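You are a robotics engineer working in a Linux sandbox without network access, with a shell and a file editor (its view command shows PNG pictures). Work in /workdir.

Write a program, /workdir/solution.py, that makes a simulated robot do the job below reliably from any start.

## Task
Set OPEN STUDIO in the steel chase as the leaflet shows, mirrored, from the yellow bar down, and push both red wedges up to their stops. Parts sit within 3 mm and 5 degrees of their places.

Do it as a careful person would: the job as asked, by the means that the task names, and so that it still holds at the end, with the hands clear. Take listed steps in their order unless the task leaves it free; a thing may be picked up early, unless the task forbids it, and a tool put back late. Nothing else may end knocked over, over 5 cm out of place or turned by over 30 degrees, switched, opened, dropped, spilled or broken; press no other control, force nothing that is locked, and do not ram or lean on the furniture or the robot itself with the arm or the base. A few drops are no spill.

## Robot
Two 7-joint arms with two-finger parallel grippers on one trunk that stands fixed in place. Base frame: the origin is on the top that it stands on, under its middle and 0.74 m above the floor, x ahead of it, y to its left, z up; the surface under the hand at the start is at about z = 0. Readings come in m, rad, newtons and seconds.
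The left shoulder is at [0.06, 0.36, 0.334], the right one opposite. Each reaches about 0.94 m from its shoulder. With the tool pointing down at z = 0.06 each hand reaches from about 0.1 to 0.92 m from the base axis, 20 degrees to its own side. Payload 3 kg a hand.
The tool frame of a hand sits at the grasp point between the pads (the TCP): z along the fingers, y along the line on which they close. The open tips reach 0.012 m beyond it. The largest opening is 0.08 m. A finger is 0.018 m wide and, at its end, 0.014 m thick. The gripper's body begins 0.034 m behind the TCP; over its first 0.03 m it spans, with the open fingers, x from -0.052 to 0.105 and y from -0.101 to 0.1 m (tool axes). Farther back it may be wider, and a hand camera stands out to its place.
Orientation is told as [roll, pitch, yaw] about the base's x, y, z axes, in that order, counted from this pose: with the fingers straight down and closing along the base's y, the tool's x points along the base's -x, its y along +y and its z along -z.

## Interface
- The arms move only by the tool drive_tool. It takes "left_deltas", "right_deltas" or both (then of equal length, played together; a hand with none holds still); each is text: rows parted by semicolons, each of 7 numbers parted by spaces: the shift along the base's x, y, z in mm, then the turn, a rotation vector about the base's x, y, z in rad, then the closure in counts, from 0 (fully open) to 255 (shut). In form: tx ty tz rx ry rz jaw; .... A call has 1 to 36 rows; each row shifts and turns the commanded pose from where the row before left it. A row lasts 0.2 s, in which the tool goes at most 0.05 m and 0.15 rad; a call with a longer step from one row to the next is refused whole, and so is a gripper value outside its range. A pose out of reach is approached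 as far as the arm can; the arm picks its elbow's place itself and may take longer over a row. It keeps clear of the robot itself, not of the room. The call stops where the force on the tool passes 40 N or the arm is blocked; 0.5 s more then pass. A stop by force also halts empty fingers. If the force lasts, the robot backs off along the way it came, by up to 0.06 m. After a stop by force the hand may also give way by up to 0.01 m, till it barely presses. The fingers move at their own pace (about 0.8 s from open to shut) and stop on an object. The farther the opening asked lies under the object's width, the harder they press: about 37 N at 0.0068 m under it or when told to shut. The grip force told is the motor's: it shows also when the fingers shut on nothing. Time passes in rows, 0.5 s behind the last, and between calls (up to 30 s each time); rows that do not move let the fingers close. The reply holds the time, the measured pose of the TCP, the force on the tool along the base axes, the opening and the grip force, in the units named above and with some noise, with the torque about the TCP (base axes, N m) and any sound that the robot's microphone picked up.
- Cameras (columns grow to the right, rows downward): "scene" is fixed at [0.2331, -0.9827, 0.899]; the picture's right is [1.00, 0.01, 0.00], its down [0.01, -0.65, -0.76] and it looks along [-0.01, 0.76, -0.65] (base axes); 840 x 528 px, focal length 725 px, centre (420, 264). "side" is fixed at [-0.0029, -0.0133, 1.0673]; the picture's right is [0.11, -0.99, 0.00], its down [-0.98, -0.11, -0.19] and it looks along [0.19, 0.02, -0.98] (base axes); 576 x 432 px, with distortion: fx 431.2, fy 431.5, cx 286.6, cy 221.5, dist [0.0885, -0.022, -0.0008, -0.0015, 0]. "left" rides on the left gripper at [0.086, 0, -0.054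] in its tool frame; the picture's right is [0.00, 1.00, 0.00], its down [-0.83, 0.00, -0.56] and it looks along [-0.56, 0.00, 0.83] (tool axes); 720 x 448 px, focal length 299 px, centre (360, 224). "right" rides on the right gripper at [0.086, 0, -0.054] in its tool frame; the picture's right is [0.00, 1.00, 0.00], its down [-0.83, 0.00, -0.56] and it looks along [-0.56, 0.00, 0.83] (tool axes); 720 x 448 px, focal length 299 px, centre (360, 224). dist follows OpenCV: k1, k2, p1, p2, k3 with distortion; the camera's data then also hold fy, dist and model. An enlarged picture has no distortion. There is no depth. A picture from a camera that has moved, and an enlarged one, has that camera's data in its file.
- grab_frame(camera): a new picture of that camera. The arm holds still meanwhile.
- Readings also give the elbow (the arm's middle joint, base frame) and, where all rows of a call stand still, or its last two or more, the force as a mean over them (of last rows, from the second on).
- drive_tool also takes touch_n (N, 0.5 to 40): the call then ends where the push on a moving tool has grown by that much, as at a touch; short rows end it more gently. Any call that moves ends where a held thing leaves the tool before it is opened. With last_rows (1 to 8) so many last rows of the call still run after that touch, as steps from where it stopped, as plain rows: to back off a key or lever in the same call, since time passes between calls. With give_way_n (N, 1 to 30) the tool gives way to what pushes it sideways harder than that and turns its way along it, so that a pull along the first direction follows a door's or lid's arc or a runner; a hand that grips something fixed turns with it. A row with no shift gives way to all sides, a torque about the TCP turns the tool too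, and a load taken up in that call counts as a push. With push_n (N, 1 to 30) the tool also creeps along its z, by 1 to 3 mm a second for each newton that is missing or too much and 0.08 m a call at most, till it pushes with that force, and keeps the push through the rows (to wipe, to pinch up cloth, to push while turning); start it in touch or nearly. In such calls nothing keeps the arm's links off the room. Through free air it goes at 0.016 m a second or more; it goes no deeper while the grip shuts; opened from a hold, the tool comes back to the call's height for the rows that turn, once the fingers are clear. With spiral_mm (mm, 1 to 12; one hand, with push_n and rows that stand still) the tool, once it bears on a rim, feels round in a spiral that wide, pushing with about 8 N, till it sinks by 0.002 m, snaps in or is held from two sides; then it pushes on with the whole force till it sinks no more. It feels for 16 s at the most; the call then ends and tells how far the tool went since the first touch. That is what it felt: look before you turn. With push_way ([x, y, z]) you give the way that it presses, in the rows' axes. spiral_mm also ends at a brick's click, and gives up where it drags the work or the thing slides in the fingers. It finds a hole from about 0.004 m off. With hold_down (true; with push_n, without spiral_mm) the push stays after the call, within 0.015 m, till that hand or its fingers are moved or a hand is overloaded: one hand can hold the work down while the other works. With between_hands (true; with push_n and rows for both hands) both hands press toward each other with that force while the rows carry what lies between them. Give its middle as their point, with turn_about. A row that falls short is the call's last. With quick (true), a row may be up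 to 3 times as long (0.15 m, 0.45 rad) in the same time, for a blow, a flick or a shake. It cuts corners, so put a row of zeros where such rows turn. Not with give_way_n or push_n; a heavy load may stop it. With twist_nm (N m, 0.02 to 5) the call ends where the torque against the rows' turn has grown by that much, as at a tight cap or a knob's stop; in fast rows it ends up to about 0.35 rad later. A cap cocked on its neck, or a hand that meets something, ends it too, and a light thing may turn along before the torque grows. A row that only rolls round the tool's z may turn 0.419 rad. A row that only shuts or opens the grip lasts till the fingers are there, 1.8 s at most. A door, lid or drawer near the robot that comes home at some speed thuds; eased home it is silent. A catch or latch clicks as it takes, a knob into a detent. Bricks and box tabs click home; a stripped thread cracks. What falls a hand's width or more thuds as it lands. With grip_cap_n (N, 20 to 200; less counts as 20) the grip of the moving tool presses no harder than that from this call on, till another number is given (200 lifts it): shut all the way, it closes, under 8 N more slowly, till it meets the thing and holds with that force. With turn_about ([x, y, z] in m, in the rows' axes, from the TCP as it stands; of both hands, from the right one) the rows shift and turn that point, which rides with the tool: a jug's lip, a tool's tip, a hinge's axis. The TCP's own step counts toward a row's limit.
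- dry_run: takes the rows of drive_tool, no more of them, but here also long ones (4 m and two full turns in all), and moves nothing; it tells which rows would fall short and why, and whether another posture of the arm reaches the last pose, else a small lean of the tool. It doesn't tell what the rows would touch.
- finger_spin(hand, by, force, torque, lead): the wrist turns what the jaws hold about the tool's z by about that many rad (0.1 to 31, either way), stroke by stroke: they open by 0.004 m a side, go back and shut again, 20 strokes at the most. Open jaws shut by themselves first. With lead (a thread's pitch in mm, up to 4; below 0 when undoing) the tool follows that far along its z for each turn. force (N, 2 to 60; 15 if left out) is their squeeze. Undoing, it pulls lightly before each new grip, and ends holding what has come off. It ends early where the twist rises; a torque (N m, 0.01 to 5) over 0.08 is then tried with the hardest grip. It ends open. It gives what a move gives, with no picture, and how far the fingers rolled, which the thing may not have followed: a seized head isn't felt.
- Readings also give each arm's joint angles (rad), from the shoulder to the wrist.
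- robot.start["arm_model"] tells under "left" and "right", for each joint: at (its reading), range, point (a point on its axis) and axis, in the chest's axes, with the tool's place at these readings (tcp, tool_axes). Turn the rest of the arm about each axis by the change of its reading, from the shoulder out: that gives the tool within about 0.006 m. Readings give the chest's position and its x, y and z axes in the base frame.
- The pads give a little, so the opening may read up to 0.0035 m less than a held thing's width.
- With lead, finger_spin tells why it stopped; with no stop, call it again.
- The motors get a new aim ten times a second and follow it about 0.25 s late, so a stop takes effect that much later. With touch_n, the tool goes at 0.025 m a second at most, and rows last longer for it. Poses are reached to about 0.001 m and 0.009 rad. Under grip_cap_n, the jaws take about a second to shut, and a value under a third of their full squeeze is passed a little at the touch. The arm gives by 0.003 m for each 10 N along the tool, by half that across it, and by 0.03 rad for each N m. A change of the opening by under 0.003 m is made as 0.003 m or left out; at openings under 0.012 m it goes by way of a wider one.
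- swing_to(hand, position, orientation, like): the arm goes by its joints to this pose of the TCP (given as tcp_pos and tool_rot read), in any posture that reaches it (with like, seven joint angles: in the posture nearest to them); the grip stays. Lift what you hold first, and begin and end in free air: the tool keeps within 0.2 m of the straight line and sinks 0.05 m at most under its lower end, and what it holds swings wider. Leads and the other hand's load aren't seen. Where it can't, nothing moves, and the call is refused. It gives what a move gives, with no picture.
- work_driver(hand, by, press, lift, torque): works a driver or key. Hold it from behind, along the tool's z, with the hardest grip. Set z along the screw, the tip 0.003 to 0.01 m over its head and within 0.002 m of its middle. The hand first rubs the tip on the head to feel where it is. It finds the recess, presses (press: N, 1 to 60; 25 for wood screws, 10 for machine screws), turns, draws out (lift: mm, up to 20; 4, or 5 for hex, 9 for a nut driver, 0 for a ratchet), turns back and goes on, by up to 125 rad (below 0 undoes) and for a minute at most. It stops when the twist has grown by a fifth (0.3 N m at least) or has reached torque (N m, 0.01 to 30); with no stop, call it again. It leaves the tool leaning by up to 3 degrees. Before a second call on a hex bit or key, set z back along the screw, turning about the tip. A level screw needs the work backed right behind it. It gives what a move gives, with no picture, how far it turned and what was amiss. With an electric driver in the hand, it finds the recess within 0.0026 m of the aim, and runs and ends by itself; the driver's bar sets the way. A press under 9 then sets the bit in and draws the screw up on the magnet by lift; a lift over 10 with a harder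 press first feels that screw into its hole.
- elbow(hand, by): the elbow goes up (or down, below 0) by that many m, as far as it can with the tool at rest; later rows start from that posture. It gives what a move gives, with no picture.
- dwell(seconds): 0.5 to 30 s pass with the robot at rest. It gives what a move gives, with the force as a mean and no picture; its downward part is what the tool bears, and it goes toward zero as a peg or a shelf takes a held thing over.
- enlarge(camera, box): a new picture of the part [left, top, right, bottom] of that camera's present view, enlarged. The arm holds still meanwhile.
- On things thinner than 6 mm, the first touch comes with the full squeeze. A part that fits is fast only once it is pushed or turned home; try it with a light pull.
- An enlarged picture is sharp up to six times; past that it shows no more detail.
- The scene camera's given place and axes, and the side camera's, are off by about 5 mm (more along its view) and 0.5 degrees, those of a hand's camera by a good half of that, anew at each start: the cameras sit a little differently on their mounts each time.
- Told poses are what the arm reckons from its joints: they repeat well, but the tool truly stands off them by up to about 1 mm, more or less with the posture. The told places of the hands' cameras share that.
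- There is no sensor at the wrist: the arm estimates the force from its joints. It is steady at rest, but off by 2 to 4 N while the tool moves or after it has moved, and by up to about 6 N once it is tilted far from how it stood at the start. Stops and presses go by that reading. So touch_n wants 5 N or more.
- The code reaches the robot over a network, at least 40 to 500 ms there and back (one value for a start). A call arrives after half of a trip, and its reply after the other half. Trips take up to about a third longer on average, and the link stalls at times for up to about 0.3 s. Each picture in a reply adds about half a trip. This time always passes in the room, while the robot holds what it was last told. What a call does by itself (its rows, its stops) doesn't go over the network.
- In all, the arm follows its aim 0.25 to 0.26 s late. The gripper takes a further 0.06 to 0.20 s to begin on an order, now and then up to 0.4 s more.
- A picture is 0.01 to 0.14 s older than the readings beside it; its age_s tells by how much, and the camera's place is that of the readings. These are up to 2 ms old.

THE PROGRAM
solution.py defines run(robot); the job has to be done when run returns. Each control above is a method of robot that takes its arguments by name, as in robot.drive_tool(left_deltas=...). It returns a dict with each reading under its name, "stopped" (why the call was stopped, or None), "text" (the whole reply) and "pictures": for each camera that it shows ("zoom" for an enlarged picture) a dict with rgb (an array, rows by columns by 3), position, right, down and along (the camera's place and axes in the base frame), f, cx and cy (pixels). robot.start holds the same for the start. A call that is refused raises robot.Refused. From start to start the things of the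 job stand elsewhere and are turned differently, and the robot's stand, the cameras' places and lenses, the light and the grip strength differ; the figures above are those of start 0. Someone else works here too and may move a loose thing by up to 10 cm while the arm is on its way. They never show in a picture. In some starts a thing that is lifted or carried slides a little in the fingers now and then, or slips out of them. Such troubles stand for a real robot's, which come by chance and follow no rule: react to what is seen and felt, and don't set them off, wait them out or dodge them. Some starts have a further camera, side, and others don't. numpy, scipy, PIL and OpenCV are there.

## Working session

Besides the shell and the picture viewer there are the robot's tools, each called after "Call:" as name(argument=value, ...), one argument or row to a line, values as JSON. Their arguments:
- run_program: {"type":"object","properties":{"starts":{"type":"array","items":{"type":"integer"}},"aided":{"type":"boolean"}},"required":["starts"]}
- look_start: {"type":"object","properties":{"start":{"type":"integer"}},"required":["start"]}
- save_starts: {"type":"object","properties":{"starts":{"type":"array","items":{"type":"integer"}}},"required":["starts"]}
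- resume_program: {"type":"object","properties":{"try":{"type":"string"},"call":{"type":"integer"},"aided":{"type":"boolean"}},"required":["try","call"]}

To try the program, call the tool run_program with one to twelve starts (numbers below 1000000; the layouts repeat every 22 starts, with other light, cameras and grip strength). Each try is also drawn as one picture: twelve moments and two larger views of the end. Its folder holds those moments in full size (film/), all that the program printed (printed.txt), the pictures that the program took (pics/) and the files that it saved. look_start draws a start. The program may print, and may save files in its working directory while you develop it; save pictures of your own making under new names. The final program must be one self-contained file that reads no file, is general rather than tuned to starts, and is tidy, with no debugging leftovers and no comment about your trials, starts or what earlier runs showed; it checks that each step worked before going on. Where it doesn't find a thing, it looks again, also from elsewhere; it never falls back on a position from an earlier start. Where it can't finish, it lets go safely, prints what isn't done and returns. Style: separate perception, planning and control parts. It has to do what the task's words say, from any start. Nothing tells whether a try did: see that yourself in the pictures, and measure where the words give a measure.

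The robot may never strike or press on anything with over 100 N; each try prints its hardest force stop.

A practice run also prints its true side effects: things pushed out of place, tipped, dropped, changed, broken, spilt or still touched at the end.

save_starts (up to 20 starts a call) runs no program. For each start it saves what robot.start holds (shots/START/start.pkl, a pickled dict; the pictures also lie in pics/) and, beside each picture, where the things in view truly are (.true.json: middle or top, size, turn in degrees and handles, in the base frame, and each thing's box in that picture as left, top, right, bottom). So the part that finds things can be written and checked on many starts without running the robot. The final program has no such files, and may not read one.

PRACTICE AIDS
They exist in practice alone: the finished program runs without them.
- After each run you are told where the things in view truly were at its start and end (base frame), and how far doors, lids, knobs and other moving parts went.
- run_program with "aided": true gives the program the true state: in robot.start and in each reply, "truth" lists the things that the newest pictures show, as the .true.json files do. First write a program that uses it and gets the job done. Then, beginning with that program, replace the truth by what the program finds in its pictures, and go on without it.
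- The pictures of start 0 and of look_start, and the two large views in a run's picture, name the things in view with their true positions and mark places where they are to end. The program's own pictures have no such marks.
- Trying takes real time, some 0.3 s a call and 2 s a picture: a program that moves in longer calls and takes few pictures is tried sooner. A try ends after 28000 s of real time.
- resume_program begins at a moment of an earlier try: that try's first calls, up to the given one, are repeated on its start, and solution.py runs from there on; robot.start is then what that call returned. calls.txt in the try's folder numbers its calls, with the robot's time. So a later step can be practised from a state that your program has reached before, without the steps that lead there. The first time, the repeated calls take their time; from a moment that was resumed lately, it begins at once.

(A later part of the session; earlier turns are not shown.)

```bash
cd /workdir && cat src/d_kinematics.py src/e_body.py src/f_grasps.py
```

```text
# =====================================================================================
# Planning: the arms.  The left arm is the mirror image of the right one.
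# =====================================================================================

SHOULDER = np.array([0.06, -0.36, 0.334])
MIRROR = np.diag([1.0, -1.0, 1.0, 1.0])
UPPER_ARM, FOREARM, ELBOW_OFFSET, WRIST_OFFSET, WRIST_TO_TCP = 0.316, 0.384, 0.0825, 0.088, 0.207
JOINT_LOW = np.array([-2.862, -1.728, -2.862, 0.105, -2.862, -0.576, -3.648])
JOINT_HIGH = np.array([2.862, 1.728, 2.862, 3.037, 2.862, 3.124, 2.077])


def spins(axis, angles):
    """A stack of poses turned about one of the three axes."""
    first, second = (axis + 1) % 3, (axis + 2) % 3
    frames = np.tile(np.eye(4), (len(angles), 1, 1))
    frames[:, first, first] = frames[:, second, second] = np.cos(angles)
    frames[:, second, first] = np.sin(angles)
    frames[:, first, second] = -np.sin(angles)
    return frames


def link_frames(side, joints):
    """For postures (n x 7): the frames of the seven links and of the tool (8 x n x 4 x 4)."""
    q = np.atleast_2d(joints).T
    frames = [pose(SHOULDER) @ spins(2, q[0])]
    frames.append(frames[-1] @ spins(1, q[1]))
    frames.append(frames[-1] @ pose(UPPER_ARM * Z) @ spins(2, q[2]))
    frames.append(frames[-1] @ pose(ELBOW_OFFSET * X) @ spins(1, q[3]))
    frames.append(frames[-1] @ pose(FOREARM * Z - ELBOW_OFFSET * X) @ spins(2, q[4]))
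    frames.append(frames[-1] @ spins(1, q[5]))
    frames.append(frames[-1] @ pose(-WRIST_OFFSET * X) @ spins(2, q[6]))
    frames.append(frames[-1] @ pose(WRIST_TO_TCP * Z))
    frames = np.array(frames)
    return MIRROR @ frames @ MIRROR if side == "left" else frames


def postures(side, tool, steps=120):
    """All postures within the joints' ranges that reach a pose, over steps of the last joint."""
    tool = MIRROR @ tool @ MIRROR if side == "left" else tool
    q7 = np.tile(np.linspace(JOINT_LOW[6], JOINT_HIGH[6], steps), 2)
    link6 = (tool @ pose(-WRIST_TO_TCP * Z)) @ spins(2, -q7) @ pose(WRIST_OFFSET * X)
    reach = np.einsum("nij,ni->nj", link6[:, :3, :3], link6[:, :3, 3] - SHOULDER)
    upper, fore = math.hypot(UPPER_ARM, ELBOW_OFFSET), math.hypot(FOREARM, ELBOW_OFFSET)
    with np.errstate(invalid="ignore"):
        bend = np.arccos(((reach ** 2).sum(1) - upper ** 2 - fore ** 2) / (2 * upper * fore))
        q4 = bend + math.atan2(ELBOW_OFFSET, UPPER_ARM) + math.atan2(ELBOW_OFFSET, FOREARM)
        along = FOREARM + UPPER_ARM * np.cos(q4) + ELBOW_OFFSET * np.sin(q4)
        spread = np.arccos(along / np.hypot(reach[:, 0], reach[:, 2]))
    q6 = np.arctan2(-reach[:, 0], reach[:, 2]) + np.repeat([1, -1], steps) * spread
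    q6 = (q6 + 2) % (2 * math.pi) - 2
    across = np.cos(q6) * reach[:, 0] + np.sin(q6) * reach[:, 2]
    q5 = np.arctan2(reach[:, 1], -across)
    link3 = link6 @ spins(1, -q6) @ spins(2, -q5) @ spins(1, -q4)
    found = []
    for sign in (1, -1):
        q1 = np.arctan2(sign * link3[:, 1, 2], sign * link3[:, 0, 2])
        q2 = sign * np.arccos(np.clip(link3[:, 2, 2], -1, 1))
        q3 = np.arctan2(sign * link3[:, 2, 1], -sign * link3[:, 2, 0])
        found.append(np.column_stack([q1, q2, q3, q4, q5, q6, q7]))
    found = np.vstack(found)
    return found[((found > JOINT_LOW) & (found < JOINT_HIGH)).all(1)]


def lattice(x0, x1, y0, y1, z0, z1, pitch):
    """Points on the surface of a box, all given in millimetres."""
    spans = [np.linspace(a, b, 1 + math.ceil(abs(b - a) / pitch)) for a, b in ((x0, x1), (y0, y1), (z0, z1))]
    points = np.stack(np.meshgrid(*spans), -1).reshape(-1, 3)
    return points[((points == (x0, y0, z0)) | (points == (x1, y1, z1))).any(1)] * MM


def beads(start, end, radius):
    """A capsule, given in millimetres, as a string of balls (x, y, z, radius)."""
    count = 2 + int(math.dist(start, end) / 35)
    return np.column_stack([np.linspace(start, end, count), np.full(count, radius)]) * MM


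def gap(first, second):
    """The least distance between two stacks of sets of balls."""
    distances = np.linalg.norm(first[..., :, None, :3] - second[..., None, :, :3], axis=-1)
    return (distances - first[..., :, None, 3] - second[..., None, :, 3]).min((-1, -2))


# The hand in the tool's frame: the shut fingers, and the body with its camera.
WIDE_OPEN, FINGER_TIP, FINGER_THICKNESS = 80 * MM, 12 * MM, 14.5 * MM
FINGER = np.vstack([lattice(-9, 9, 0, 14.5, -7, 12, 6.5), lattice(-10, 10, 2, 20, -16, -12, 7),
                    lattice(-10.5, 10.5, 2, 27, -34, -22, 9)])
FINGERS, FINGER_SIDES = np.vstack([FINGER, FINGER * (1, -1, 1)]), np.repeat([Y, -Y], len(FINGER), 0)
PALM = np.vstack([lattice(-20, 20, -101, 101, -90, -34, 14), lattice(-31, 31, -55, 55, -100, -46, 16),
                  lattice(-52, -27, -16, 16, -84, -46, 13), lattice(72, 96, -22, 22, -74, -46, 12),
                  lattice(90, 106, -22, 22, -84, -62, 12), lattice(30, 90, -12, 12, -100, -78, 15)])
DOWN = np.diag([-1.0, 1.0, -1.0])
CAMERA_MOUNT = pose([0.086, 0, -0.054], rot(Y, -0.597) @ rot(Z, math.pi / 2))

# Each arm as balls, by the number of the frame that they ride on.
UPPER_LINKS = [(0, beads((0, 0, -300), (0, 0, -60), 60)), (0, beads((0, -70, 0), (0, 70, 0), 60)),
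               (1, beads((0, 0, 0), (0, 0, 240), 58))]
MIDDLE_LINKS = [(3, beads((0, -55, 0), (0, 55, 0), 58)), (4, beads((0, 0, -300), (0, 0, -200), 58))]
WRIST_LINKS = [(4, beads((0, 75, -170), (0, 85, -20), 35)), (5, beads((0, -35, 0), (0, 70, 0), 50)),
               (7, beads((0, 0, -250), (0, 0, -125), 46)), (7, beads((0, -45, -130), (0, 45, -130), 32))]
HAND_LINKS = [(7, np.vstack([beads((0, -75, -75), (0, 75, -75), 28), beads((0, -82, -52), (0, 82, -52), 22),
                             beads((-35, 0, -65), (-35, 0, -65), 24), beads((45, 0, -85), (90, 0, -66), 24),
                             beads((0, -42, -20), (0, 42, -20), 15), beads((0, -36, 0), (0, 36, 0), 12)]))]
STAND = np.vstack([beads((-20, y, 20), (55, y, 20), 78) for y in (-360, 360)])


def posed_balls(frames, links):
    """The balls of some links for a stack of postures (n x balls x 4)."""
    return np.hstack([np.dstack([carried(frames[number], balls[:, :3]), np.tile(balls[:, 3], (frames.shape[1], 1))])
                      for number, balls in links])


class Obstacles:
    """Things that a hand or its load could touch, and how much room they leave (3 cm at the most)."""
    HORIZON = 30 * MM

    def __init__(self, things):
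        self.solids = []
        for thing in things:
            for solid in thing.kind.solids:
                corners, normals = apply(thing.pose, solid.corners), solid.normals @ thing.pose[:3, :3].T
                self.solids.append((np.float32(normals), np.float32(solid.offsets + normals @ thing.middle)[:, None],
                                    corners.min(0), corners.max(0)))

    def room(self, points, radii=0.0):
        """For each set in a stack of sets of points (or balls): its least distance."""
        flat, reach = np.ascontiguousarray(points.reshape(-1, 3).T), self.HORIZON + np.max(radii)
        least = np.full(flat.shape[1], reach, np.float32)
        lowest, highest = flat.min(1, initial=9), flat.max(1, initial=-9)
        for normals, offsets, low, high in self.solids:
            if (low - reach < highest).all() and (high + reach > lowest).all():
                near = np.flatnonzero((flat[2] < high[2] + reach) & (flat[0] > low[0] - reach) & (flat[0] < high[0] + reach)
                                      & (flat[1] > low[1] - reach) & (flat[1] < high[1] + reach))
                least[near] = np.minimum(least[near], (normals @ flat[:, near] - offsets).max(0))
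        return (least.reshape(points.shape[:-1]) - radii).min(-1)

    def hand_room(self, tools, openings):
        """For a stack of tool poses: the room round the hand."""
        spans = np.broadcast_to(openings, len(tools))[:, None, None] / 2
        room = self.room(carried(tools, FINGERS + FINGER_SIDES * spans))
        clear = room > -MM
        room[clear] = np.minimum(room[clear], self.room(carried(tools[clear], PALM)) - 1.5 * MM)
        return room

    def part_room(self, kind, poses):
        return self.room(carried(poses, kind.frame_points))


ROBOT_GUARD = Obstacles([Thing(KEEP_CLEAR)])
SIDES = ("left", "right")
HOME_POSTURE = np.array([0.4, 0.0, 0.0, 2.3, 0.0, 0.85, -0.6])
PARKED = np.array([-0.55, -0.3, 0.0, 2.4, 0.0, 1.04, -0.55])
EFFORT = np.array([0.07, 0.1, 0.07, 0.1, 0.15, 0.1, 0.06])


def other(side):
    return SIDES[side == "left"]


def strain(joints):
    """How awkward postures are: near the ends of the joints' ranges, or with the arm wrung."""
    margins = np.minimum(joints - JOINT_LOW, JOINT_HIGH - joints)
    return 6 * (np.maximum(0.35 - margins, 0) ** 2).sum(-1) + (joints - HOME_POSTURE) ** 2 @ [0.05, 0.1, 0.15, 0, 0.15, 0.1, 0.02]


@dataclass(eq=False)
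class Arm:
    """An arm as the planner sees it: its posture, and that of the other arm while this one works."""
    side: str
    joints: np.ndarray
    other_joints: np.ndarray

    def __post_init__(self):
        frames = link_frames(other(self.side), self.other_joints)
        self.others = np.vstack([STAND, posed_balls(frames, UPPER_LINKS + MIDDLE_LINKS + WRIST_LINKS + HAND_LINKS)[0]])

    def room(self, joints, obstacles):
        """For a stack of postures: the room that the links have beyond what the robot demands."""
        frames = link_frames(self.side, joints)
        upper, middle, wrist, hand = (posed_balls(frames, links) for links in (UPPER_LINKS, MIDDLE_LINKS, WRIST_LINKS, HAND_LINKS))
        links = np.hstack([middle, wrist])
        return np.minimum.reduce([gap(wrist, upper) - 30 * MM, gap(hand, upper) - 20 * MM, gap(links, self.others) - 30 * MM,
                                  gap(hand, self.others) - 10 * MM, obstacles.room(links[..., :3], links[0, :, 3]) - 15 * MM])

    def visit(self, tools, obstacles):
        """The cost of the best posture in which to pass some nearby poses, and that posture at the first."""
        families = [postures(self.side, tool) for tool in tools]
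        if not all(map(len, families)):
            return math.inf, None
        chains = np.array([family[(abs(family - families[0][:, None]) @ EFFORT).argmin(1)] for family in families])
        jumps = (abs(chains - chains[0]) @ EFFORT).max(0)
        costs = strain(chains).max(0) + 10 * np.maximum(jumps - 0.12, 0) + abs(chains[0] - self.joints) @ EFFORT
        order = np.argsort(costs)
        for batch in (order[:12:2], order[12:150:6]):
            if len(batch):
                rooms = self.room(chains[:, batch].reshape(-1, 7), obstacles).reshape(len(tools), -1)
                for index in batch[(rooms > 0).all(0)]:
                    return costs[index], chains[0, index]
        return math.inf, None

    def tools(self, joints):
        return link_frames(self.side, joints)[-1]

    def passes(self, path, obstacles, opening, load):
        """Whether a swing through a stack of postures keeps clear of everything and near the straight way."""
        tools = self.tools(path)
        rooms = [self.room(path, obstacles) + 12 * MM, obstacles.hand_room(tools, opening),
                 ROBOT_GUARD.hand_room(tools, WIDE_OPEN) + 8 * MM]
        if load:
            rooms.append(obstacles.part_room(load.kind, tools @ load.pose))
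        places = tools[:, :3, 3]
        return (all(room.min() >= min(14 * MM, room[0] - MM, room[-1] - MM) for room in rooms)
                and places[:, 2].min() > places[[0, -1], 2].min() - 0.04
                and np.linalg.norm(places - np.linspace(places[0], places[-1], len(places)), axis=1).max() < 0.18)

    def drawn_out(self, joints, share):
        """The nearest posture with the tool drawn some way towards the open air over the slab."""
        tool = self.tools(joints)[0]
        found = postures(self.side, shifted(tool, share * ((0.36, np.clip(tool[1, 3], -0.3, 0.3), 0.3) - tool[:3, 3])))
        return found[(abs(found - joints) @ EFFORT).argmin()] if len(found) else joints

    def routes(self, goal, obstacles, opening, load):
        """The lists of postures through which the arm can swing to a goal, shortest first."""
        start, middle = self.joints, (self.joints + goal) / 2
        for vias in ([], [(middle, 0.25)], [(middle, 0.7)], [(start, 0.4)], [(goal, 0.4)], [(start, 0.5), (goal, 0.5)],
                     [(start, 0.5), (middle, 1), (goal, 0.5)], [(start, 0.7), (HOME_POSTURE, 1), (goal, 0.7)]):
            route = [start, *[self.drawn_out(*via) for via in vias], goal]
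            if all(self.passes(np.linspace(*leg, 30), obstacles, opening, load) for leg in zip(route, route[1:])):
                yield route[1:]

# =====================================================================================
# Planning: grasps, and where a part can be taken with them.
# =====================================================================================

GRASP = np.dtype([("hold", float, (4, 4)), ("aim", float, (4, 4)), ("width", float), ("cost", float), ("turn", int),
                  ("way", float, 3), ("room", float), ("slack", float)])
PAD = np.array([(x, 0, z) for x in np.linspace(-8, 8, 7) for z in np.linspace(-5.5, 11, 7)]) * MM
PAD_MIDDLE = PAD.mean(0)
PICK_SLACK, RELEASE_SLACK, HOVER, SIDESTEP = 6 * MM, 5 * MM, 65 * MM, 35 * MM


@functools.cache
def all_grasps(kind):
    """The ways to hold a part: the tool's pose in the part's frame (hold) and the width between the pads."""
    groups = []
    for (block, axis), sign, angle in itertools.product(kind.pinches, (1, -1), np.arange(0, 360, 10) * DEG):
        low, high, closing = block.corners.min(0), block.corners.max(0), sign * np.eye(3)[axis]
        spans = [[(low[i] + high[i]) / 2] if i == axis else np.linspace(low[i] - 3.5 * MM, high[i] + 3.5 * MM, 9) for i in range(3)]
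        middles = np.array(list(itertools.product(*spans)))
        along = rot(closing, angle) @ np.eye(3)[axis - 1]
        rotation = np.column_stack([np.cross(closing, along), closing, along])
        group = np.zeros(len(middles), GRASP)
        group["hold"] = group["aim"] = stacked(middles - rotation @ PAD_MIDDLE, rotation)
        pads = carried(group["hold"], PAD)
        overlap = ((pads > low) & (pads < high)).all(2).mean(1)
        group["width"], group["turn"], group["slack"] = high[axis] - low[axis], len(groups), PICK_SLACK
        group["cost"] = 0.2 / np.maximum(overlap, 0.01) + np.linalg.norm(middles, axis=1) / (50 * MM)
        groups.append(group[overlap > 0.17])
    return np.concatenate(groups)


def tilt(tools):
    """The angle by which the fingers point away from straight down."""
    return np.arccos(np.clip(-tools[..., 2, 2], -1, 1))


def best_of_each_turn(grasps):
    grasps = grasps[np.argsort(grasps["cost"])]
    return grasps[np.sort(np.unique(grasps["turn"], return_index=True)[1])]


def crowding(room, wanted):
    """A cost for having less room than is wanted."""
    return np.maximum(0, 1 - room / wanted)


def retreat(frames, way):
    """The two waypoints by which a hand or a part leaves a spot: first along a way, then straight up."""
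    step = SIDESTEP * way
    return shifted(frames, step), shifted(frames, step + (HOVER - step[..., 2:]) * Z)


def ways_out(obstacles, kind, places, holds, openings):
    """For parts held at some places: the best direction in which to come and go, and the room on that way."""
    tools = places @ holds
    closing, places = tools[:, :3, 1], np.broadcast_to(places, tools.shape)
    best_way, best_room = np.zeros((len(tools), 3)), np.full(len(tools), -1.0)
    for way in (unit(Z - closing[:, 2:] * closing), -tools[:, :3, 2]):
        room, hover = np.where((best_room < 5 * MM) & ((way * best_way).sum(1) < 0.995), 1.0, -1.0), retreat(tools, way)[1]
        for back in (0, 8 * MM, 20 * MM, SIDESTEP, None):
            clear = room > 0
            stage = hover[clear] if back is None else shifted(tools[clear], back * way[clear])
            rooms = [room[clear], obstacles.hand_room(stage, WIDE_OPEN if back is None else openings[clear]),
                     ROBOT_GUARD.hand_room(stage, WIDE_OPEN) + 3 * MM]
            if back:
                rooms.append(obstacles.part_room(kind, shifted(places[clear], back * way[clear])) + 2 * MM)
            room[clear] = np.minimum.reduce(rooms)
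        better = room > best_room
        best_way[better], best_room[better] = way[better], room[better]
    return best_way, best_room


def skewed(grasps, thing, angle):
    """Grasps that come at a part askew; the closing fingers turn it straight."""
    grasps, swing = grasps.copy(), rot(thing.pose[2, :3], angle)
    pads = carried(grasps["hold"], PAD_MIDDLE[None])[:, 0]
    grasps["aim"] = shifted(pose(rotation=swing) @ grasps["hold"], pads - pads @ swing.T)
    grasps["slack"] += 34 * MM * abs(math.sin(angle))
    grasps["cost"] += 4 * abs(angle)
    return grasps[grasps["width"] + grasps["slack"] < WIDE_OPEN]


def pickable(grasps, thing, obstacles):
    """Those of some grasps with which a part can be picked up where it lies."""
    tools = thing.pose @ grasps["aim"]
    grasps = grasps[(tilt(tools) < 72 * DEG) & (abs(tools[:, 2, 1]) < 0.6)]
    grasps = grasps[obstacles.hand_room(thing.pose @ grasps["aim"], grasps["width"] + grasps["slack"]) > 1.5 * MM]
    grasps = grasps[Obstacles([Thing(thing.kind)]).hand_room(grasps["aim"], grasps["width"] + grasps["slack"]) > MM]
    grasps["way"], grasps["room"] = ways_out(obstacles, thing.kind, thing.pose, grasps["aim"], grasps["width"] + grasps["slack"])
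    grasps["cost"] += 1.5 * crowding(grasps["room"], 5 * MM) + 0.3 * tilt(thing.pose @ grasps["aim"]) ** 2
    return grasps[grasps["room"] > 1.5 * MM]


def settable(grasps, places, obstacles, most_tilt):
    """Those of some grasps that leave the fingers room when the part is set down at some places."""
    grasps = grasps[tilt(places[0] @ grasps["hold"]) < most_tilt]
    room = np.full(len(grasps), 1.0)
    for place in places:
        clear = grasps[room > 0]
        room[room > 0] = np.minimum(room[room > 0], obstacles.hand_room(place @ clear["hold"], clear["width"] + RELEASE_SLACK))
    grasps["cost"] += 2 * crowding(room, 3 * MM) + 3 * tilt(places[0] @ grasps["hold"])
    return grasps[room > 1.2 * MM]


def flips_needed(kind, frame):
    """How many quarter turns part a pose from lying face up."""
    return round(1 - max((levelled(frame) @ symmetry)[2, 2] for symmetry in kind.symmetries))


def steady_faces(kind):
    """The poses in which a part stands firmly."""
    return [pose(rotation=face) for face in FACES if abs(face[2]) @ kind.size < 2.3 * (abs(face[:2]) @ kind.size).min()]


GROUND = Obstacles([Thing(TABLE)])


def restings(kind, grasps, faces):
    """For the best grasps with which a part can be laid on one of some faces: the grasp and the pose.

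    The part may be let go leaning a little, to settle on the face by itself.
    """
    options = []
    for face, slant in itertools.product(faces, np.array([0, -7, 7, -14, 14]) * DEG):
        found = grasps[(abs((face @ grasps["hold"])[:, 2, 1]) < 0.3) & (tilt(face @ grasps["hold"]) < 85 * DEG)]
        if len(found):
            spins = Rotation.from_rotvec((face @ found["hold"])[:, :3, 1] * slant).as_matrix()
            places = stacked(np.zeros((len(found), 3)), spins) @ face
            places = shifted(places, -carried(places, kind.corners)[..., 2].min(1)[:, None] * Z)
            room = GROUND.hand_room(places @ found["hold"], found["width"] + RELEASE_SLACK)
            found["cost"] += 1.5 * crowding(room, 5 * MM) + 0.3 * tilt(places @ found["hold"]) ** 2 + 3 * abs(slant)
            options += zip(found[room > 1.5 * MM], places[room > 1.5 * MM])
    options.sort(key=lambda option: -option[0]["cost"])
    return sorted({grasp["turn"]: (grasp, place) for grasp, place in options}.values(), key=lambda option: option[0]["cost"])
```

```bash
cd /workdir && cat src/g_moves.py src/h_control.py
```

```text
# =====================================================================================
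# Planning: where the hands stop to pick, lay, hand over, push and look.
# =====================================================================================

PUSH_GAP, PUSH_OVERSHOOT = 3 * MM, 0.7 * MM


@dataclass(eq=False)
class Stop:
    """Where a hand works: its pose there, the way by which it comes and goes, and its posture when it hovers."""
    side: str
    tool: np.ndarray
    way: np.ndarray
    joints: np.ndarray
    cost: float

    @property
    def hover(self):
        return self.tool if self.way is None else retreat(self.tool, self.way)[1]


@dataclass(eq=False)
class Move:
    """A part's way to a slot, to a place on the bench or to a meeting with the other hand."""
    part: Thing
    grasp: np.void
    pick: Stop
    put: Stop
    slot: Slot = None
    relay: "Move" = None

    @property
    def cost(self):
        return self.grasp["cost"] + self.pick.cost + self.put.cost + (self.relay.pick.cost if self.relay else 0)


def cheapest(options):
    return min((option for option in options if option and option.cost < math.inf), key=lambda option: option.cost, default=None)


class Planner:
    """Plans for the bench as it is known now.  Failures are stops at which the arm didn't get through."""

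    def __init__(self, bench, joints, failures):
        self.bench, self.failures = bench, failures
        self.arms = {side: Arm(side, joints[side], PARKED) for side in SIDES}

    def stop(self, side, tool, way, obstacles, arm=None):
        stop = Stop(side, tool, way, None, 0)
        stop.cost, stop.joints = (arm or self.arms[side]).visit([tool] if way is None else [stop.hover, tool], obstacles)
        stop.cost += 0.3 * (abs(self.arms[other(side)].joints - PARKED).max() > 0.2)
        stop.cost += 3 * sum(failure.side == side and np.less(apart(failure.tool, tool), (25 * MM, 18 * DEG)).all()
                             for failure in self.failures)
        return stop

    def picks(self, part, grasp, obstacles):
        """The stops at which either hand can take a part with a grasp."""
        stops = [self.stop(side, part.pose @ grasp["aim"], grasp["way"], obstacles) for side in SIDES]
        return [stop for stop in stops if stop.cost < math.inf]

    # Into the chase

    def slot_places(self, slot, obstacles):
        """Where to lower a part, well inside the gap that there is, and where to let go of it; None if it doesn't fit."""
        chase, shifts = self.bench.chase.pose, np.arange(-6, 6.01, 0.1) * MM
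        entry = chase @ slot.entry
        for axis in (chase[:3, 1], chase[:3, 0]) if slot.kind in (STICK, WEDGE) else (chase[:3, 0], chase[:3, 1]):
            trials = shifted(np.tile(entry, (len(shifts), 1, 1)), shifts[:, None] * axis + 2 * MM * Z)
            free = shifts[obstacles.part_room(slot.kind, trials) > 0]
            if not len(free):
                return None
            margin = min(2.5 * MM, np.ptp(free) / 2)
            entry = shifted(entry, np.clip(0, free[0] + margin, free[-1] - margin) * axis)
        return [entry, entry if slot.slide is None else chase @ slot.slide]

    def setting(self, part, slot, most_tilt):
        """The best move of a part straight into its slot."""
        obstacles, moves = self.bench.obstacles(part), []
        places = self.slot_places(slot, obstacles)
        for symmetry in part.kind.symmetries if places else ():
            grasps = all_grasps(part.kind)
            grasps = grasps[tilt(part.pose @ grasps["hold"]) < 72 * DEG]
            grasps = settable(grasps, [place @ symmetry for place in places], obstacles, most_tilt)
            for grasp in best_of_each_turn(pickable(grasps, part, obstacles))[:8]:
                for pick in self.picks(part, grasp, obstacles):
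                    moves.append(Move(part, grasp, pick, self.stop(pick.side, places[0] @ symmetry @ grasp["hold"], Z, obstacles), slot))
        return cheapest(moves)

    # Onto the bench

    def open_places(self, kind, resting, near, obstacles, terrain):
        """A resting pose at all turns and spots where the part lies flat, free and handy; the nearest first."""
        spots = Plan((0.22, self.bench.slab.middle[1] - 0.48), (0.51, self.bench.slab.middle[1] + 0.49), 20 * MM).points(0)
        spots = shifted(np.tile(np.eye(4), (spots.size // 3, 1, 1)), spots.reshape(-1, 3))
        spots = spots[obstacles.room(carried(spots, [0.19 * Z]), 0.14) > 0]
        spots = spots[np.argsort([math.dist(spot, near) + math.dist(spot, self.bench.chase.middle) for spot in spots[:, :3, 3]])]
        reach = abs(apply(resting, kind.corners)[:, :2] @ rot(Z, heading(resting[:3, np.argmax(kind.size)]))[:2, :2]).max(0) + 27 * MM
        halo = lattice(-reach[0] / MM, reach[0] / MM, -reach[1] / MM, reach[1] / MM, 0, 0, 9)
        for angle in np.arange(12) * 30 * DEG:
            heights = terrain.under(carried(spots @ turn(Z, angle + heading(resting[:3, np.argmax(kind.size)])), halo))
            flat = (np.ptp(heights, axis=1) < MM) & (heights[:, 0] < SLAB_TOP + MM)
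            yield shifted(spots[flat] @ turn(Z, angle) @ resting, heights[flat, :1] * Z)

    def laying(self, side, kind, grasp, resting, near, without=None):
        """The best stop at which a hand lays a part down in a resting pose."""
        obstacles, terrain, stops = self.bench.obstacles(without), Terrain(self.bench.things(without)), []
        for places in self.open_places(kind, resting, near, obstacles, terrain):
            places = places[np.unique(np.geomspace(1, len(places), 8).astype(int)) - 1] if len(places) else places
            ways, rooms = ways_out(obstacles, kind, places, grasp["hold"], np.full(len(places), grasp["width"] + RELEASE_SLACK))
            costs = 1.5 * crowding(rooms, 5 * MM) + 2 * np.linalg.norm(places[:, :3, 3] - near, axis=1)
            for index in [index for index in np.argsort(costs) if rooms[index] > 1.5 * MM][:2]:
                stops.append(self.stop(side, places[index] @ grasp["hold"], ways[index], obstacles))
                stops[-1].cost += costs[index]
        return cheapest(stops)

    def laying_load(self, side, load, width, near):
        """The best stop at which a hand lays down what it holds, face up if that can be done."""
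        grasps = np.zeros(1, GRASP)
        grasps["hold"], grasps["width"] = inverse(load.pose), width
        for face in sorted(steady_faces(load.kind), key=lambda face: flips_needed(load.kind, face)):
            for grasp, resting in restings(load.kind, grasps, [face]):
                if stop := self.laying(side, load.kind, grasp, resting, near):
                    return stop
        return None

    def relaying(self, part, grasps, faces):
        """The best move of a part to an open place, where it then lies on one of some faces."""
        obstacles = self.bench.obstacles(part)
        starts = [(grasp, resting, pick) for grasp, resting in restings(part.kind, pickable(grasps, part, obstacles), faces)[:24]
                  for pick in self.picks(part, grasp, obstacles)]
        starts.sort(key=lambda start: start[0]["cost"] + start[2].cost)
        return cheapest(Move(part, grasp, pick, put) for grasp, resting, pick in starts[:4]
                        if (put := self.laying(pick.side, part.kind, grasp, resting, part.middle, part)))

    # From hand to hand

    def handover(self, part):
        """The best move of a long part by way of the other hand, which takes it by its far end and another face."""
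        obstacles, grasps = self.bench.obstacles(part), all_grasps(part.kind)
        ends = grasps["hold"][:, 0, 3] * np.sign(grasps["hold"][:, 0, 0])
        grasps = grasps[(ends > 50 * MM) & (ends < 70 * MM)]
        takes = best_of_each_turn(grasps[(grasps["hold"][:, 2, 2] < -0.999) & (grasps["hold"][:, 2, 3] > 5 * MM)])
        moves = []
        for grasp in best_of_each_turn(pickable(grasps, part, obstacles))[:6]:
            for pick, take in itertools.product(self.picks(part, grasp, obstacles), takes):
                if grasp["hold"][0, 3] * take["hold"][0, 3] < 0:
                    moves += [self.meeting(part, grasp, pick, take, obstacles)]
        return cheapest(moves)

    def meeting(self, part, grasp, pick, take, obstacles):
        """A move to where both hands hold a long part, each leaning to its own side."""
        upward = unit(-grasp["hold"][:3, 2] - take["hold"][:3, 2]) * (0, 1, 1)
        moves = []
        for angle, x in itertools.product(np.arange(12) * 30 * DEG, (0.3, 0.38)):
            place = pose([x, 0, 0.2], rot(Z, angle) @ np.array([X, np.cross(unit(upward), X), unit(upward)]))
            put = self.stop(pick.side, place @ grasp["hold"], None, obstacles)
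            if put.cost < math.inf:
                taker, tool = Arm(other(pick.side), PARKED, put.joints), place @ take["hold"]
                relay = Move(part, take, self.stop(taker.side, tool, -tool[:3, 2], obstacles, taker), None)
                moves.append(Move(part, grasp, pick, put, relay=relay))
        return cheapest(moves)

    def fetching(self, part, slot):
        """The next move that brings a part nearer to lying in its slot."""
        kind, grasps, flips = part.kind, all_grasps(part.kind), flips_needed(part.kind, part.pose)
        better = [face for face in steady_faces(kind) if flips_needed(kind, face) < max(flips, 1)]
        askew = np.concatenate([skewed(grasps, part, angle * DEG) for angle in (-24, -12, 12, 24)])
        plans = (lambda: slot and flips == 0 and self.setting(part, slot, 22 * DEG),
                 lambda: self.relaying(part, grasps, better),
                 lambda: flips and kind.size.max() > 0.14 and self.handover(part),
                 lambda: slot and self.setting(part, slot, 45 * DEG),
                 lambda: flips and self.relaying(part, grasps, [levelled(pose(rotation=part.pose[:3, :3]))]),
                 lambda: self.relaying(part, askew, [levelled(pose(rotation=part.pose[:3, :3]))]))
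        moves = []
        for plan in plans:
            moves.append(plan() or None)
            if moves[-1] and moves[-1].cost < 4.5:
                return moves[-1]
        return cheapest(moves)

    # Pushing and looking

    def push(self, part, goal, way):
        """The stop from which shut fingers push a part along a way to a goal pose, and the stroke from there."""
        obstacles, aside, options = self.bench.obstacles(part), np.cross(Z, way), []
        floor, top = (function(apply(part.pose, part.kind.body.corners)[:, 2]) for function in (min, max))
        heights = [floor + height for height in (3 * MM, WALL_HEIGHT + 2 * MM) if floor + height < top - 3.5 * MM]
        for quarter in range(4):
            depth, breadth = ((9 * MM, FINGER_THICKNESS), (FINGER_THICKNESS, 9 * MM))[quarter % 2]
            trials = []
            for height, offset in itertools.product(heights, np.linspace(-0.4, 0.4, 9) * np.ptp(part.corners @ aside)):
                line = part.middle @ aside + offset
                rears = [(points @ way)[abs(points @ aside - frame[:3, 3] @ aside - offset) < breadth].min()
                         for frame in (part.pose, goal) for points in [apply(frame, part.kind.frame_points)]]
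                start = pose(line * aside + (rears[0] - depth - PUSH_GAP) * way + (height + FINGER_TIP) * Z,
                             rot(Z, heading(way) + quarter * math.pi / 2) @ DOWN)
                stroke = (rears[1] - rears[0] + PUSH_GAP + PUSH_OVERSHOOT) * way
                room = obstacles.hand_room(np.array([shifted(start, shift) for shift in (HOVER * Z, 0, stroke / 2, stroke - 2.5 * MM * way)]), 0).min()
                trials.append((2 * crowding(room, 3 * MM) + 40 * abs(offset) + 25 * (height - floor), room, start, stroke))
            for cost, _, start, stroke in sorted((trial for trial in trials if trial[1] > MM), key=lambda trial: trial[0])[:1]:
                for side in SIDES:
                    options.append((self.stop(side, start, Z, obstacles), stroke))
                    options[-1][0].cost += cost
        best = cheapest(stop for stop, _ in options)
        return next((option for option in options if option[0] is best), None)

    def outlook(self, target, azimuth, zenith, distance):
        """The best stop from which a camera looks at a point from about some direction."""
        obstacles, options = self.bench.obstacles(), []
        screens = [Thing(ROBOT_FEET), Thing(MAST), *self.bench.leaflets]
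        for swerve, steeper, roll in itertools.product((0, -20, 20, -40, 40, -60, 60), (0, 14), (0, -45, 45, -90, 90)):
            rotation = rot(Z, azimuth + swerve * DEG) @ rot(Y, zenith - steeper * DEG) @ rot(Z, roll * DEG + math.pi / 2) @ np.diag([1, -1, -1])
            eye = target - distance * rotation[:, 2]
            tool = pose(eye, rotation) @ inverse(CAMERA_MOUNT)
            if not hidden(target[None], eye, screens):
                options.append((2 * (swerve * DEG) ** 2 + 3 * steeper * DEG + tilt(tool) ** 2, tool))
        costs, tools = map(np.array, zip(*options)) if options else (np.zeros(0), np.zeros((0, 4, 4)))
        clear = (obstacles.hand_room(tools, WIDE_OPEN) > 15 * MM) & (ROBOT_GUARD.hand_room(tools, WIDE_OPEN) > 5 * MM)
        stops = []
        for index, side in itertools.product([index for index in np.argsort(costs) if clear[index]][:20], SIDES):
            stops.append(self.stop(side, tools[index], None, obstacles))
            stops[-1].cost += costs[index]
        return cheapest(stops)
# =====================================================================================
# Control: the robot's calls, each checked.
# =====================================================================================

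FAST, EASY, GENTLE = 40 * MM, 4 * MM, 2 * MM
TOUCH = 7


class Trouble(Exception):
    """A step didn't go as planned."""


class Blocked(Trouble):
    """The hand met something."""


class OutOfReach(Trouble):
    """The arm didn't get to where it was sent."""


class Hands:
    def __init__(self, robot):
        self.robot, self.state = robot, robot.start
        self.cameras = {side: Camera() for side in SIDES}
        self.jaws = {side: 0 for side in SIDES}

    def tool(self, side):
        return pose(self.state[f"{side}_tcp_pos"], Rotation.from_euler("xyz", self.state[f"{side}_tool_rot"]).as_matrix() @ DOWN)

    def joints(self):
        return {side: np.array(self.state[f"{side}_joint angles"]) for side in SIDES}

    def opening(self, side):
        return self.state[f"{side}_grip_width"]

    def holds(self, side, width):
        return width - 4.5 * MM < self.opening(side) < width + 2 * MM

    def send(self, steps, **options):
        """Play the steps that are given for each hand; True unless the robot cut them short."""
        for first in range(0, max(map(len, steps.values())), 36):
            rows = {f"{side}_deltas": ";".join(" ".join(f"{value:.5f}" for value in (*step[:3] / MM, *step[3:])) + f" {self.jaws[side]}"
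                                                for step in side_steps[first:first + 36]) for side, side_steps in steps.items()}
            self.state = self.robot.drive_tool(**rows, **options)
            if self.state["stopped"]:
                return False
        return True

    def check_arrival(self, side, goal):
        distance, angle = apart(self.tool(side), goal)
        if distance > 3.5 * MM or angle > 3 * DEG:
            raise OutOfReach(f"the {side} hand stopped {distance / MM:.0f} mm and {angle / DEG:.0f} degrees short")

    def drive(self, side, *legs, touch=None):
        """Go straight from pose to pose; each leg is a goal and the length of the steps to it."""
        here, steps = self.tool(side), []
        for goal, length in legs:
            distance, angle = apart(here, goal)
            count = max(1, math.ceil(distance / length), math.ceil(angle / 0.14))
            steps += [difference(here, goal) / count] * count
            here = goal
        if not self.send({side: steps}, **({"touch_n": touch} if touch else {})):
            raise Blocked(f"the {side} hand was stopped: {self.state['stopped']}")
        self.check_arrival(side, here)

    def drive_both(self, goals):
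        spans = np.max([apart(self.tool(side), goal) for side, goal in goals.items()], 0)
        count = max(1, math.ceil(spans[0] / 0.048), math.ceil(spans[1] / 0.14))
        if not self.send({side: [difference(self.tool(side), goal) / count] * count for side, goal in goals.items()}):
            raise Blocked(f"the hands were stopped: {self.state['stopped']}")

    def swing(self, side, tool, joints):
        angles = Rotation.from_matrix(tool[:3, :3] @ DOWN).as_euler("xyz")
        try:
            self.state = self.robot.swing_to(hand=side, position=tool[:3, 3].tolist(), orientation=angles.tolist(), like=joints.tolist())
        except self.robot.Refused as refusal:
            raise OutOfReach(f"a swing of the {side} arm was refused: {refusal}") from None
        if self.state["stopped"]:
            raise Blocked(f"the {side} hand was stopped: {self.state['stopped']}")
        self.check_arrival(side, tool)

    def grip(self, side, opening):
        jaw = round(255 * (1 - min(opening / WIDE_OPEN, 1)))
        if jaw != self.jaws[side]:
            self.jaws[side] = jaw
            self.send({side: [np.zeros(6)]})

    def view(self, side, part=(0, 0, 1, 1)):
        """A picture from a hand's camera, or of a part of it (left, top, right and bottom, as shares)."""
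        height, width = self.robot.start["pictures"][side]["rgb"].shape[:2]
        box = [round(share * size) for share, size in zip(part, (width, height) * 2)]
        picture = self.robot.enlarge(camera=side, box=box)["pictures"]["zoom"]
        return View(picture, self.cameras[side], finger_screens(self.tool(side), self.opening(side)))
```

```bash
cd /workdir && cat src/i_job.py
```

```text
# =====================================================================================
# The job: look, choose the next step from what is known, do it and look again.
# =====================================================================================

CLEAR_OF_FINGERS = (0.155, 0, 0.845, 0.69)
SNUG, TOLERABLE = np.array([1.0 * MM, 0.8 * MM, 2.5 * DEG]), np.array([2.2 * MM, 2.5 * MM, 4.5 * DEG])
MOST_STEPS, MOST_SURVEYS, MOST_PUSHES = 130, 4, 4


class Stuck(Exception):
    """There is no way to go on."""


def overhead(x, y, z, yaw, pitch):
    """The pose of a hand that has its camera at a place."""
    rotation = rot(Z, yaw) @ rot(Y, pitch) @ DOWN
    return pose((x, y, z) - rotation @ CAMERA_MOUNT[:3, 3], rotation)


@dataclass(eq=False)
class Load:
    """A part in a hand, with its pose in the tool's frame."""
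    side: str
    part: Thing
    width: float


class Compositor:
    def __init__(self, robot):
        self.hands, self.slots = Hands(robot), forme()
        self.bench = self.load = self.unclear = None
        self.failures, self.pushes, self.surveys, self.checked = [], dict.fromkeys(self.slots, 0), 0, False

    @property
    def planner(self):
        return Planner(self.bench, self.hands.joints(), self.failures)

    # Getting about

    def swing(self, side, tool, goal):
        """Bring a hand to a pose and posture on a way that is clear."""
        joints, obstacles = self.hands.joints(), self.bench.obstacles()
        arm, opening = Arm(side, joints[side], joints[other(side)]), self.hands.opening(side)
        load = self.load.part if self.load and self.load.side == side else None
        if abs(goal - arm.joints) @ EFFORT < 0.1 and apart(self.hands.tool(side), tool)[0] < 0.1 \
                and arm.passes(np.linspace(arm.joints, goal, 12), obstacles, opening, load):
            return self.hands.drive(side, (tool, FAST))
        refusal = OutOfReach(f"there is no clear way for the {side} hand")
        for route in arm.routes(goal, obstacles, opening, load):
            try:
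                for via in route[:-1]:
                    self.hands.swing(side, arm.tools(via)[0], via)
                return self.hands.swing(side, tool, goal)
            except OutOfReach as trouble:
                refusal = trouble
                if abs(self.hands.joints()[side] - arm.joints).max() > 0.05:
                    break
        raise refusal

    def park(self, side):
        if abs(self.hands.joints()[side] - PARKED).max() > 0.2:
            self.swing(side, link_frames(side, PARKED)[-1, 0], PARKED)

    def travel(self, stop, alone=True):
        if alone:
            self.park(other(stop.side))
        with self.noting_failure(stop):
            self.swing(stop.side, stop.hover, stop.joints)

    @contextlib.contextmanager
    def noting_failure(self, stop):
        try:
            yield
        except Trouble:
            self.failures.append(stop)
            raise

    @contextlib.contextmanager
    def visiting(self, stop):
        """Bring the hand near its stop, and back out to hover whatever happens there."""
        near, hover = retreat(stop.tool, stop.way)
        try:
            with self.noting_failure(stop):
                self.hands.drive(stop.side, (hover, FAST), (near, FAST))
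                yield
        finally:
            here = self.hands.tool(stop.side)
            depth = np.clip((near[:3, 3] - here[:3, 3]) @ stop.way, 0, SIDESTEP)
            if here[2, 3] < hover[2, 3] - 5 * MM:
                out = shifted(here, depth * stop.way)
                self.hands.drive(stop.side, (shifted(here, min(depth, 10 * MM) * stop.way), 5 * MM), (out, FAST / 2),
                                 (shifted(out, (hover[2, 3] - out[2, 3]) * Z), FAST))

    # Looking

    def scan(self):
        """Views of the whole bench, from both hands side by side."""
        views = []
        for number in range(4):
            x, pitch = ((0.42, 0.64), (0.29, 0.40))[number % 2]
            self.hands.drive_both({side: overhead(x, y - 0.13 * number, 0.46, 0, pitch) for side, y in zip(SIDES, (0.5, -0.02))})
            views += [self.hands.view(side, CLEAR_OF_FINGERS) for side in SIDES]
        return views

    def calibrate(self, views):
        """Look at the chase from two sides with each hand, to learn how the cameras sit on their mounts."""
        views = list(views)
        for side, sign in zip(SIDES, (1, -1)):
            for aside, yaw, pitch in ((0.1, -1.5, 0.1), (-0.03, 1.3, 0.3)):
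                tool = overhead(*self.bench.chase.middle[:2] + (0, sign * aside), 0.26, sign * yaw, pitch)
                stop = cheapest([self.planner.stop(side, tool, None, self.bench.obstacles())])
                if stop:
                    self.travel(stop)
                    views.append(self.hands.view(side, CLEAR_OF_FINGERS))
        self.bench = Bench(find_chase(views), views)

    def survey(self):
        """Find everything; later, find what is missing."""
        self.surveys += 1
        if self.surveys > MOST_SURVEYS:
            raise Stuck("not everything was found")
        for side in SIDES:
            if self.bench:
                self.park(side)
            self.hands.grip(side, WIDE_OPEN)
        views = self.scan()
        if self.bench and self.bench.parts:
            self.bench.revise(views)
        elif chase := find_chase(views):
            self.bench = Bench(chase, views)
            self.calibrate(views)
        if self.bench:
            self.bench.discover(views, ALL_KINDS)

    def looks(self, target, azimuths, zenith, distance, part=(0, 0, 1, 1)):
        """Views of a point from some sides."""
        views = []
        for azimuth in azimuths:
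            if stop := self.planner.outlook(target, azimuth, zenith, distance):
                self.travel(stop)
                self.hands.grip(stop.side, WIDE_OPEN)
                views.append(self.hands.view(stop.side, part))
        return views

    def look_around(self):
        """After a trouble, see anew what lies near the place of it."""
        views = self.looks(np.append(self.unclear[:2], SLAB_TOP), (70 * DEG, -70 * DEG), 25 * DEG, 0.27)
        self.unclear = None
        if views:
            self.bench.revise(views)

    def inspect(self, part):
        """Read a sort from two sides, since its face may not point up."""
        axis = part.pose[:3, 1] if abs(part.pose[2, 1]) < 0.7 else part.pose[:3, 0]
        views = self.looks(part.middle, heading(axis) + np.array([90, -90]) * DEG, 42 * DEG, 0.17, (0.2, 0.2, 0.8, 0.8))
        if views:
            self.bench.refit(views, part, part.doubts)
        part.doubts, part.inspected = (), True

    def check_chase(self, view, screens=(), latest=None, shifts=(0,)):
        """Measure the chase and the parts in it; the latest of them may lie at any of some shifts."""
        if not self.bench.follow_chase([view], screens):
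            raise Trouble("the chase isn't where it was")
        for part in filter(None, map(self.bench.seated, self.slots)):
            if not self.bench.follow([view], part, screens, shifts if part is latest else (0,)):
                raise Trouble(f"the {part.kind.name} in the chase isn't where it was")

    def check_load(self, view):
        side = self.load.side
        if not self.hands.holds(side, self.load.width):
            raise Trouble(f"the {self.load.part.kind.name} has slipped")
        part = find_in_hand(view, self.hands.tool(side), self.load.part)
        if not part:
            raise Trouble(f"the {self.load.part.kind.name} doesn't show in the hand")
        self.load.part = part
        return Thing(part.kind, self.hands.tool(side) @ part.pose)

    # Handling

    def pick(self, move):
        part, grasp, side = move.part, move.grasp, move.pick.side
        self.unclear = part.middle
        self.travel(move.pick)
        self.hands.grip(side, WIDE_OPEN)
        kind, before = part.kind, part.pose
        reading = self.bench.refit([self.hands.view(side)], part)
        if not reading:
            raise Trouble(f"the {kind.name} isn't where it was")
        if kind.glyph and part.pose[2, 2] > 0.7 and not part.inspected and min(reading.legibility, reading.edges) < 0.6:
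            part.doubts = ALL_KINDS
        stop, opening = replace(move.pick, tool=part.pose @ grasp["aim"]), grasp["width"] + grasp["slack"]
        if part.doubts or not np.less(apart(before, part.pose), (12 * MM, 10 * DEG)).all() \
                or self.bench.obstacles(part).hand_room(stop.tool[None], opening)[0] < 0.7 * MM:
            self.unclear = None
            return False
        self.hands.grip(side, opening)
        with self.visiting(stop):
            self.hands.drive(side, (shifted(stop.tool, 8 * MM * stop.way), EASY), (stop.tool, GENTLE), touch=TOUCH)
            self.hands.grip(side, 0)
            if not self.hands.holds(side, grasp["width"]):
                self.hands.grip(side, max(opening, self.hands.opening(side) + PICK_SLACK))
                raise Trouble(f"the {kind.name} wasn't gripped as planned")
            hold = part.pose @ grasp["aim"] @ inverse(grasp["hold"])
            self.bench.parts.remove(part)
            self.load = Load(side, Thing(kind, shifted(inverse(self.hands.tool(side)) @ hold, 0)), grasp["width"])
        return True

    def lower(self, stop, slide=None):
        """Set the load down at a stop, slide it to a further pose of the tool, and let go of it."""
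        side = stop.side
        with self.visiting(stop):
            try:
                self.hands.drive(side, (shifted(stop.tool, 27 * MM * stop.way), EASY), (stop.tool, GENTLE), touch=TOUCH)
            except Blocked:
                if apart(self.hands.tool(side), stop.tool)[0] > 4 * MM or not self.hands.holds(side, self.load.width):
                    raise
            if slide is not None:
                with contextlib.suppress(Blocked):
                    self.hands.drive(side, (slide, MM), touch=TOUCH)
            part = Thing(self.load.part.kind, self.hands.tool(side) @ self.load.part.pose)
            self.hands.grip(side, self.load.width + RELEASE_SLACK)
            part.pose = levelled(part.pose)
            ground = CHASE_FLOOR if self.bench.in_chase(part) else Terrain([self.bench.slab]).under(part.middle[None, None])[0, 0]
            part.pose = shifted(part.pose, (ground - part.corners[:, 2].min()) * Z)
            self.bench.parts.append(part)
            self.load = None
        return part

    def set_in(self, stop, slot):
        """Carry the load to the chase and set it into its slot."""
        side, self.unclear = stop.side, self.bench.chase.middle
        self.travel(stop)
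        view = self.hands.view(side)
        held = self.check_load(view)
        self.check_chase(view, [held])
        obstacles = self.bench.obstacles()
        places = self.planner.slot_places(slot, obstacles)
        if not places:
            raise Trouble(f"there is no room for the {slot.kind.name}")
        tools = np.array([shifted(aligned(slot.kind, place, held.pose), 0.3 * MM * Z) @ inverse(self.load.part.pose) for place in places])
        if obstacles.hand_room(tools, self.load.width + RELEASE_SLACK).min() < 0.3 * MM or apart(tools[0], stop.tool)[1] > 25 * DEG:
            raise Trouble(f"the {slot.kind.name} sits badly in the hand")
        part = self.lower(replace(stop, tool=tools[0]), None if slot.slide is None else tools[1])
        self.pushes[slot] = 0
        self.check_chase(self.hands.view(side), latest=part)

    def lay_down(self, stop):
        """Carry the load to an open place and lay it there."""
        place, self.unclear = stop.tool @ self.load.part.pose, stop.tool[:3, 3]
        self.travel(stop)
        with contextlib.suppress(Trouble):
            self.check_load(self.hands.view(stop.side))
        tool = place @ inverse(self.load.part.pose)
        if self.bench.obstacles().hand_room(tool[None], self.load.width + RELEASE_SLACK)[0] < 0.5 * MM:
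            raise Trouble(f"the {self.load.part.kind.name} sits badly in the hand")
        part = self.lower(replace(stop, tool=shifted(tool, 0.3 * MM * Z)))
        if not self.bench.refit([self.hands.view(stop.side)], part):
            raise Trouble(f"the {part.kind.name} isn't where it was laid")

    def hand_over(self, move):
        """Pass the load to the other hand."""
        giver, taker, grasp = move.put.side, move.relay.pick.side, move.relay.grasp
        self.travel(move.put)
        held = self.check_load(self.hands.view(giver))
        self.hands.grip(taker, grasp["width"] + 2 * PICK_SLACK)
        self.travel(move.relay.pick, alone=False)
        tool = held.pose @ grasp["hold"]
        with self.visiting(replace(move.relay.pick, tool=tool)):
            self.hands.drive(taker, (tool, GENTLE), touch=TOUCH)
            self.hands.grip(taker, 0)
            if not self.hands.holds(taker, grasp["width"]):
                self.hands.grip(taker, WIDE_OPEN)
                raise Trouble(f"the {taker} hand didn't get the {held.kind.name}")
            self.load = Load(taker, Thing(held.kind, inverse(self.hands.tool(taker)) @ held.pose), grasp["width"])
            self.hands.grip(giver, WIDE_OPEN)
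            self.hands.drive(giver, (self.hands.tool(giver) @ pose(-HOVER * Z), FAST / 2))

    def fetch(self, parts, slot):
        """Bring one of some parts a move nearer to its slot, or out of the chase if there is none."""
        move = cheapest(self.planner.fetching(part, slot) for part in parts)
        if not move:
            raise Stuck(f"there is no way to take the {parts[0].kind.name}")
        if self.pick(move):
            if move.relay:
                self.hand_over(move)
            elif move.slot:
                self.set_in(move.put, slot)
            else:
                self.lay_down(move.put)
        self.unclear = None

    def put_aside(self):
        """Lay down what a hand still holds after a handover or a trouble."""
        load, unclear = self.load, self.unclear
        stop = self.planner.laying_load(load.side, load.part, load.width, self.hands.tool(load.side)[:3, 3])
        if not stop:
            raise Stuck(f"there is no place for the {load.part.kind.name}")
        self.lay_down(stop)
        self.unclear = unclear

    def push(self, part, slot, axis):
        """Push a part home along an axis of the chase."""
        self.pushes[slot] += 1
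        way, goal = self.bench.chase.pose[:3, axis], aligned(part.kind, self.bench.chase.pose @ slot.home, part.pose)
        plan = self.planner.push(part, goal, way)
        if plan:
            stop, stroke = plan
            self.unclear, end = part.middle, shifted(stop.tool, stroke)
            self.hands.grip(stop.side, 0)
            self.travel(stop)
            with self.visiting(stop):
                self.hands.drive(stop.side, (shifted(stop.tool, 8 * MM * Z), EASY), (stop.tool, GENTLE), touch=TOUCH)
                with contextlib.suppress(Blocked):
                    self.hands.drive(stop.side, (shifted(end, -3 * MM * way), EASY), (end, MM), touch=TOUCH + 2)
                self.hands.drive(stop.side, (shifted(self.hands.tool(stop.side), -PUSH_GAP * way), EASY))
            run = (goal[:3, 3] - part.middle) @ way
            part.pose = pose(part.middle + run * way, goal[:3, :3])
            self.check_chase(self.hands.view(stop.side), latest=part, shifts=[-back * way for back in np.arange(0, run + 2 * MM, 2.5 * MM)])
            self.unclear = None

    # Deciding

    def shortfall(self, slot, part, tolerance):
        """The axis of the chase along which a seated part still has to be pushed, or None."""
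        x, y, _, _, _, angle = self.bench.offset(part, slot)
        if slot.kind is WEDGE:
            return 0 if -x > tolerance[1] else None
        if -y > tolerance[1] or abs(angle) > tolerance[2]:
            return 1
        return 0 if slot.slide is not None and -x > tolerance[0] else None

    def fill(self, slot):
        seated = [self.bench.seated(slot) for slot in self.slots]
        loose = [part for part in self.bench.parts if part not in seated]
        strays = [part for part in loose if self.bench.in_chase(part)]
        parts = [part for part in strays or loose if part.kind is slot.kind]
        if parts:
            self.fetch(parts, slot)
        elif strays:
            self.fetch(strays, None)
        else:
            self.survey()

    def step(self):
        """Do the next thing that needs doing; False when nothing is left."""
        if self.load and not self.hands.holds(self.load.side, self.load.width):
            self.bench.lost.append(self.load.part.kind)
            self.unclear, self.load = self.hands.tool(self.load.side)[:3, 3], None
        if not self.bench:
            self.survey()
        elif self.load:
            self.put_aside()
        elif self.unclear is not None:
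            self.look_around()
        elif doubtful := [part for part in self.bench.parts if part.doubts]:
            self.inspect(doubtful[0])
        else:
            seated = [self.bench.seated(slot) for slot in self.slots]
            for number, (slot, part) in enumerate(zip(self.slots, seated)):
                if not part:
                    self.checked = False
                    self.fill(slot)
                    return True
                fresh = self.pushes[slot] < 2 and not any(seated[number + 1:])
                axis = self.shortfall(slot, part, SNUG if fresh else TOLERABLE)
                if axis is not None and self.pushes[slot] < MOST_PUSHES:
                    self.checked = False
                    self.push(part, slot, axis)
                    return True
            if self.checked:
                return False
            self.unclear, self.checked = self.bench.chase.middle, True
        return True

    def work(self):
        for _ in range(MOST_STEPS):
            try:
                if not self.step():
                    return
            except Trouble as trouble:
                print(f"Trouble: {trouble}; trying again.")
        raise Stuck("too many steps went wrong")

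    def finish(self):
        """Let go safely, take the hands clear and tell what isn't done."""
        with contextlib.suppress(Trouble, Stuck):
            if self.load and self.hands.holds(self.load.side, self.load.width):
                self.put_aside()
        for side in SIDES if self.bench else ():
            with contextlib.suppress(Trouble):
                self.park(side)
        undone = [slot.kind.name for slot in self.slots
                  if not self.bench or not (part := self.bench.seated(slot)) or self.shortfall(slot, part, TOLERABLE) is not None]
        print(f"Not in place: {', '.join(undone)}." if undone else "OPEN STUDIO is set and both wedges are at their stops.")


def run(robot):
    compositor = Compositor(robot)
    try:
        compositor.work()
    except Stuck as reason:
        print(f"Giving up: {reason}.")
    compositor.finish()
```

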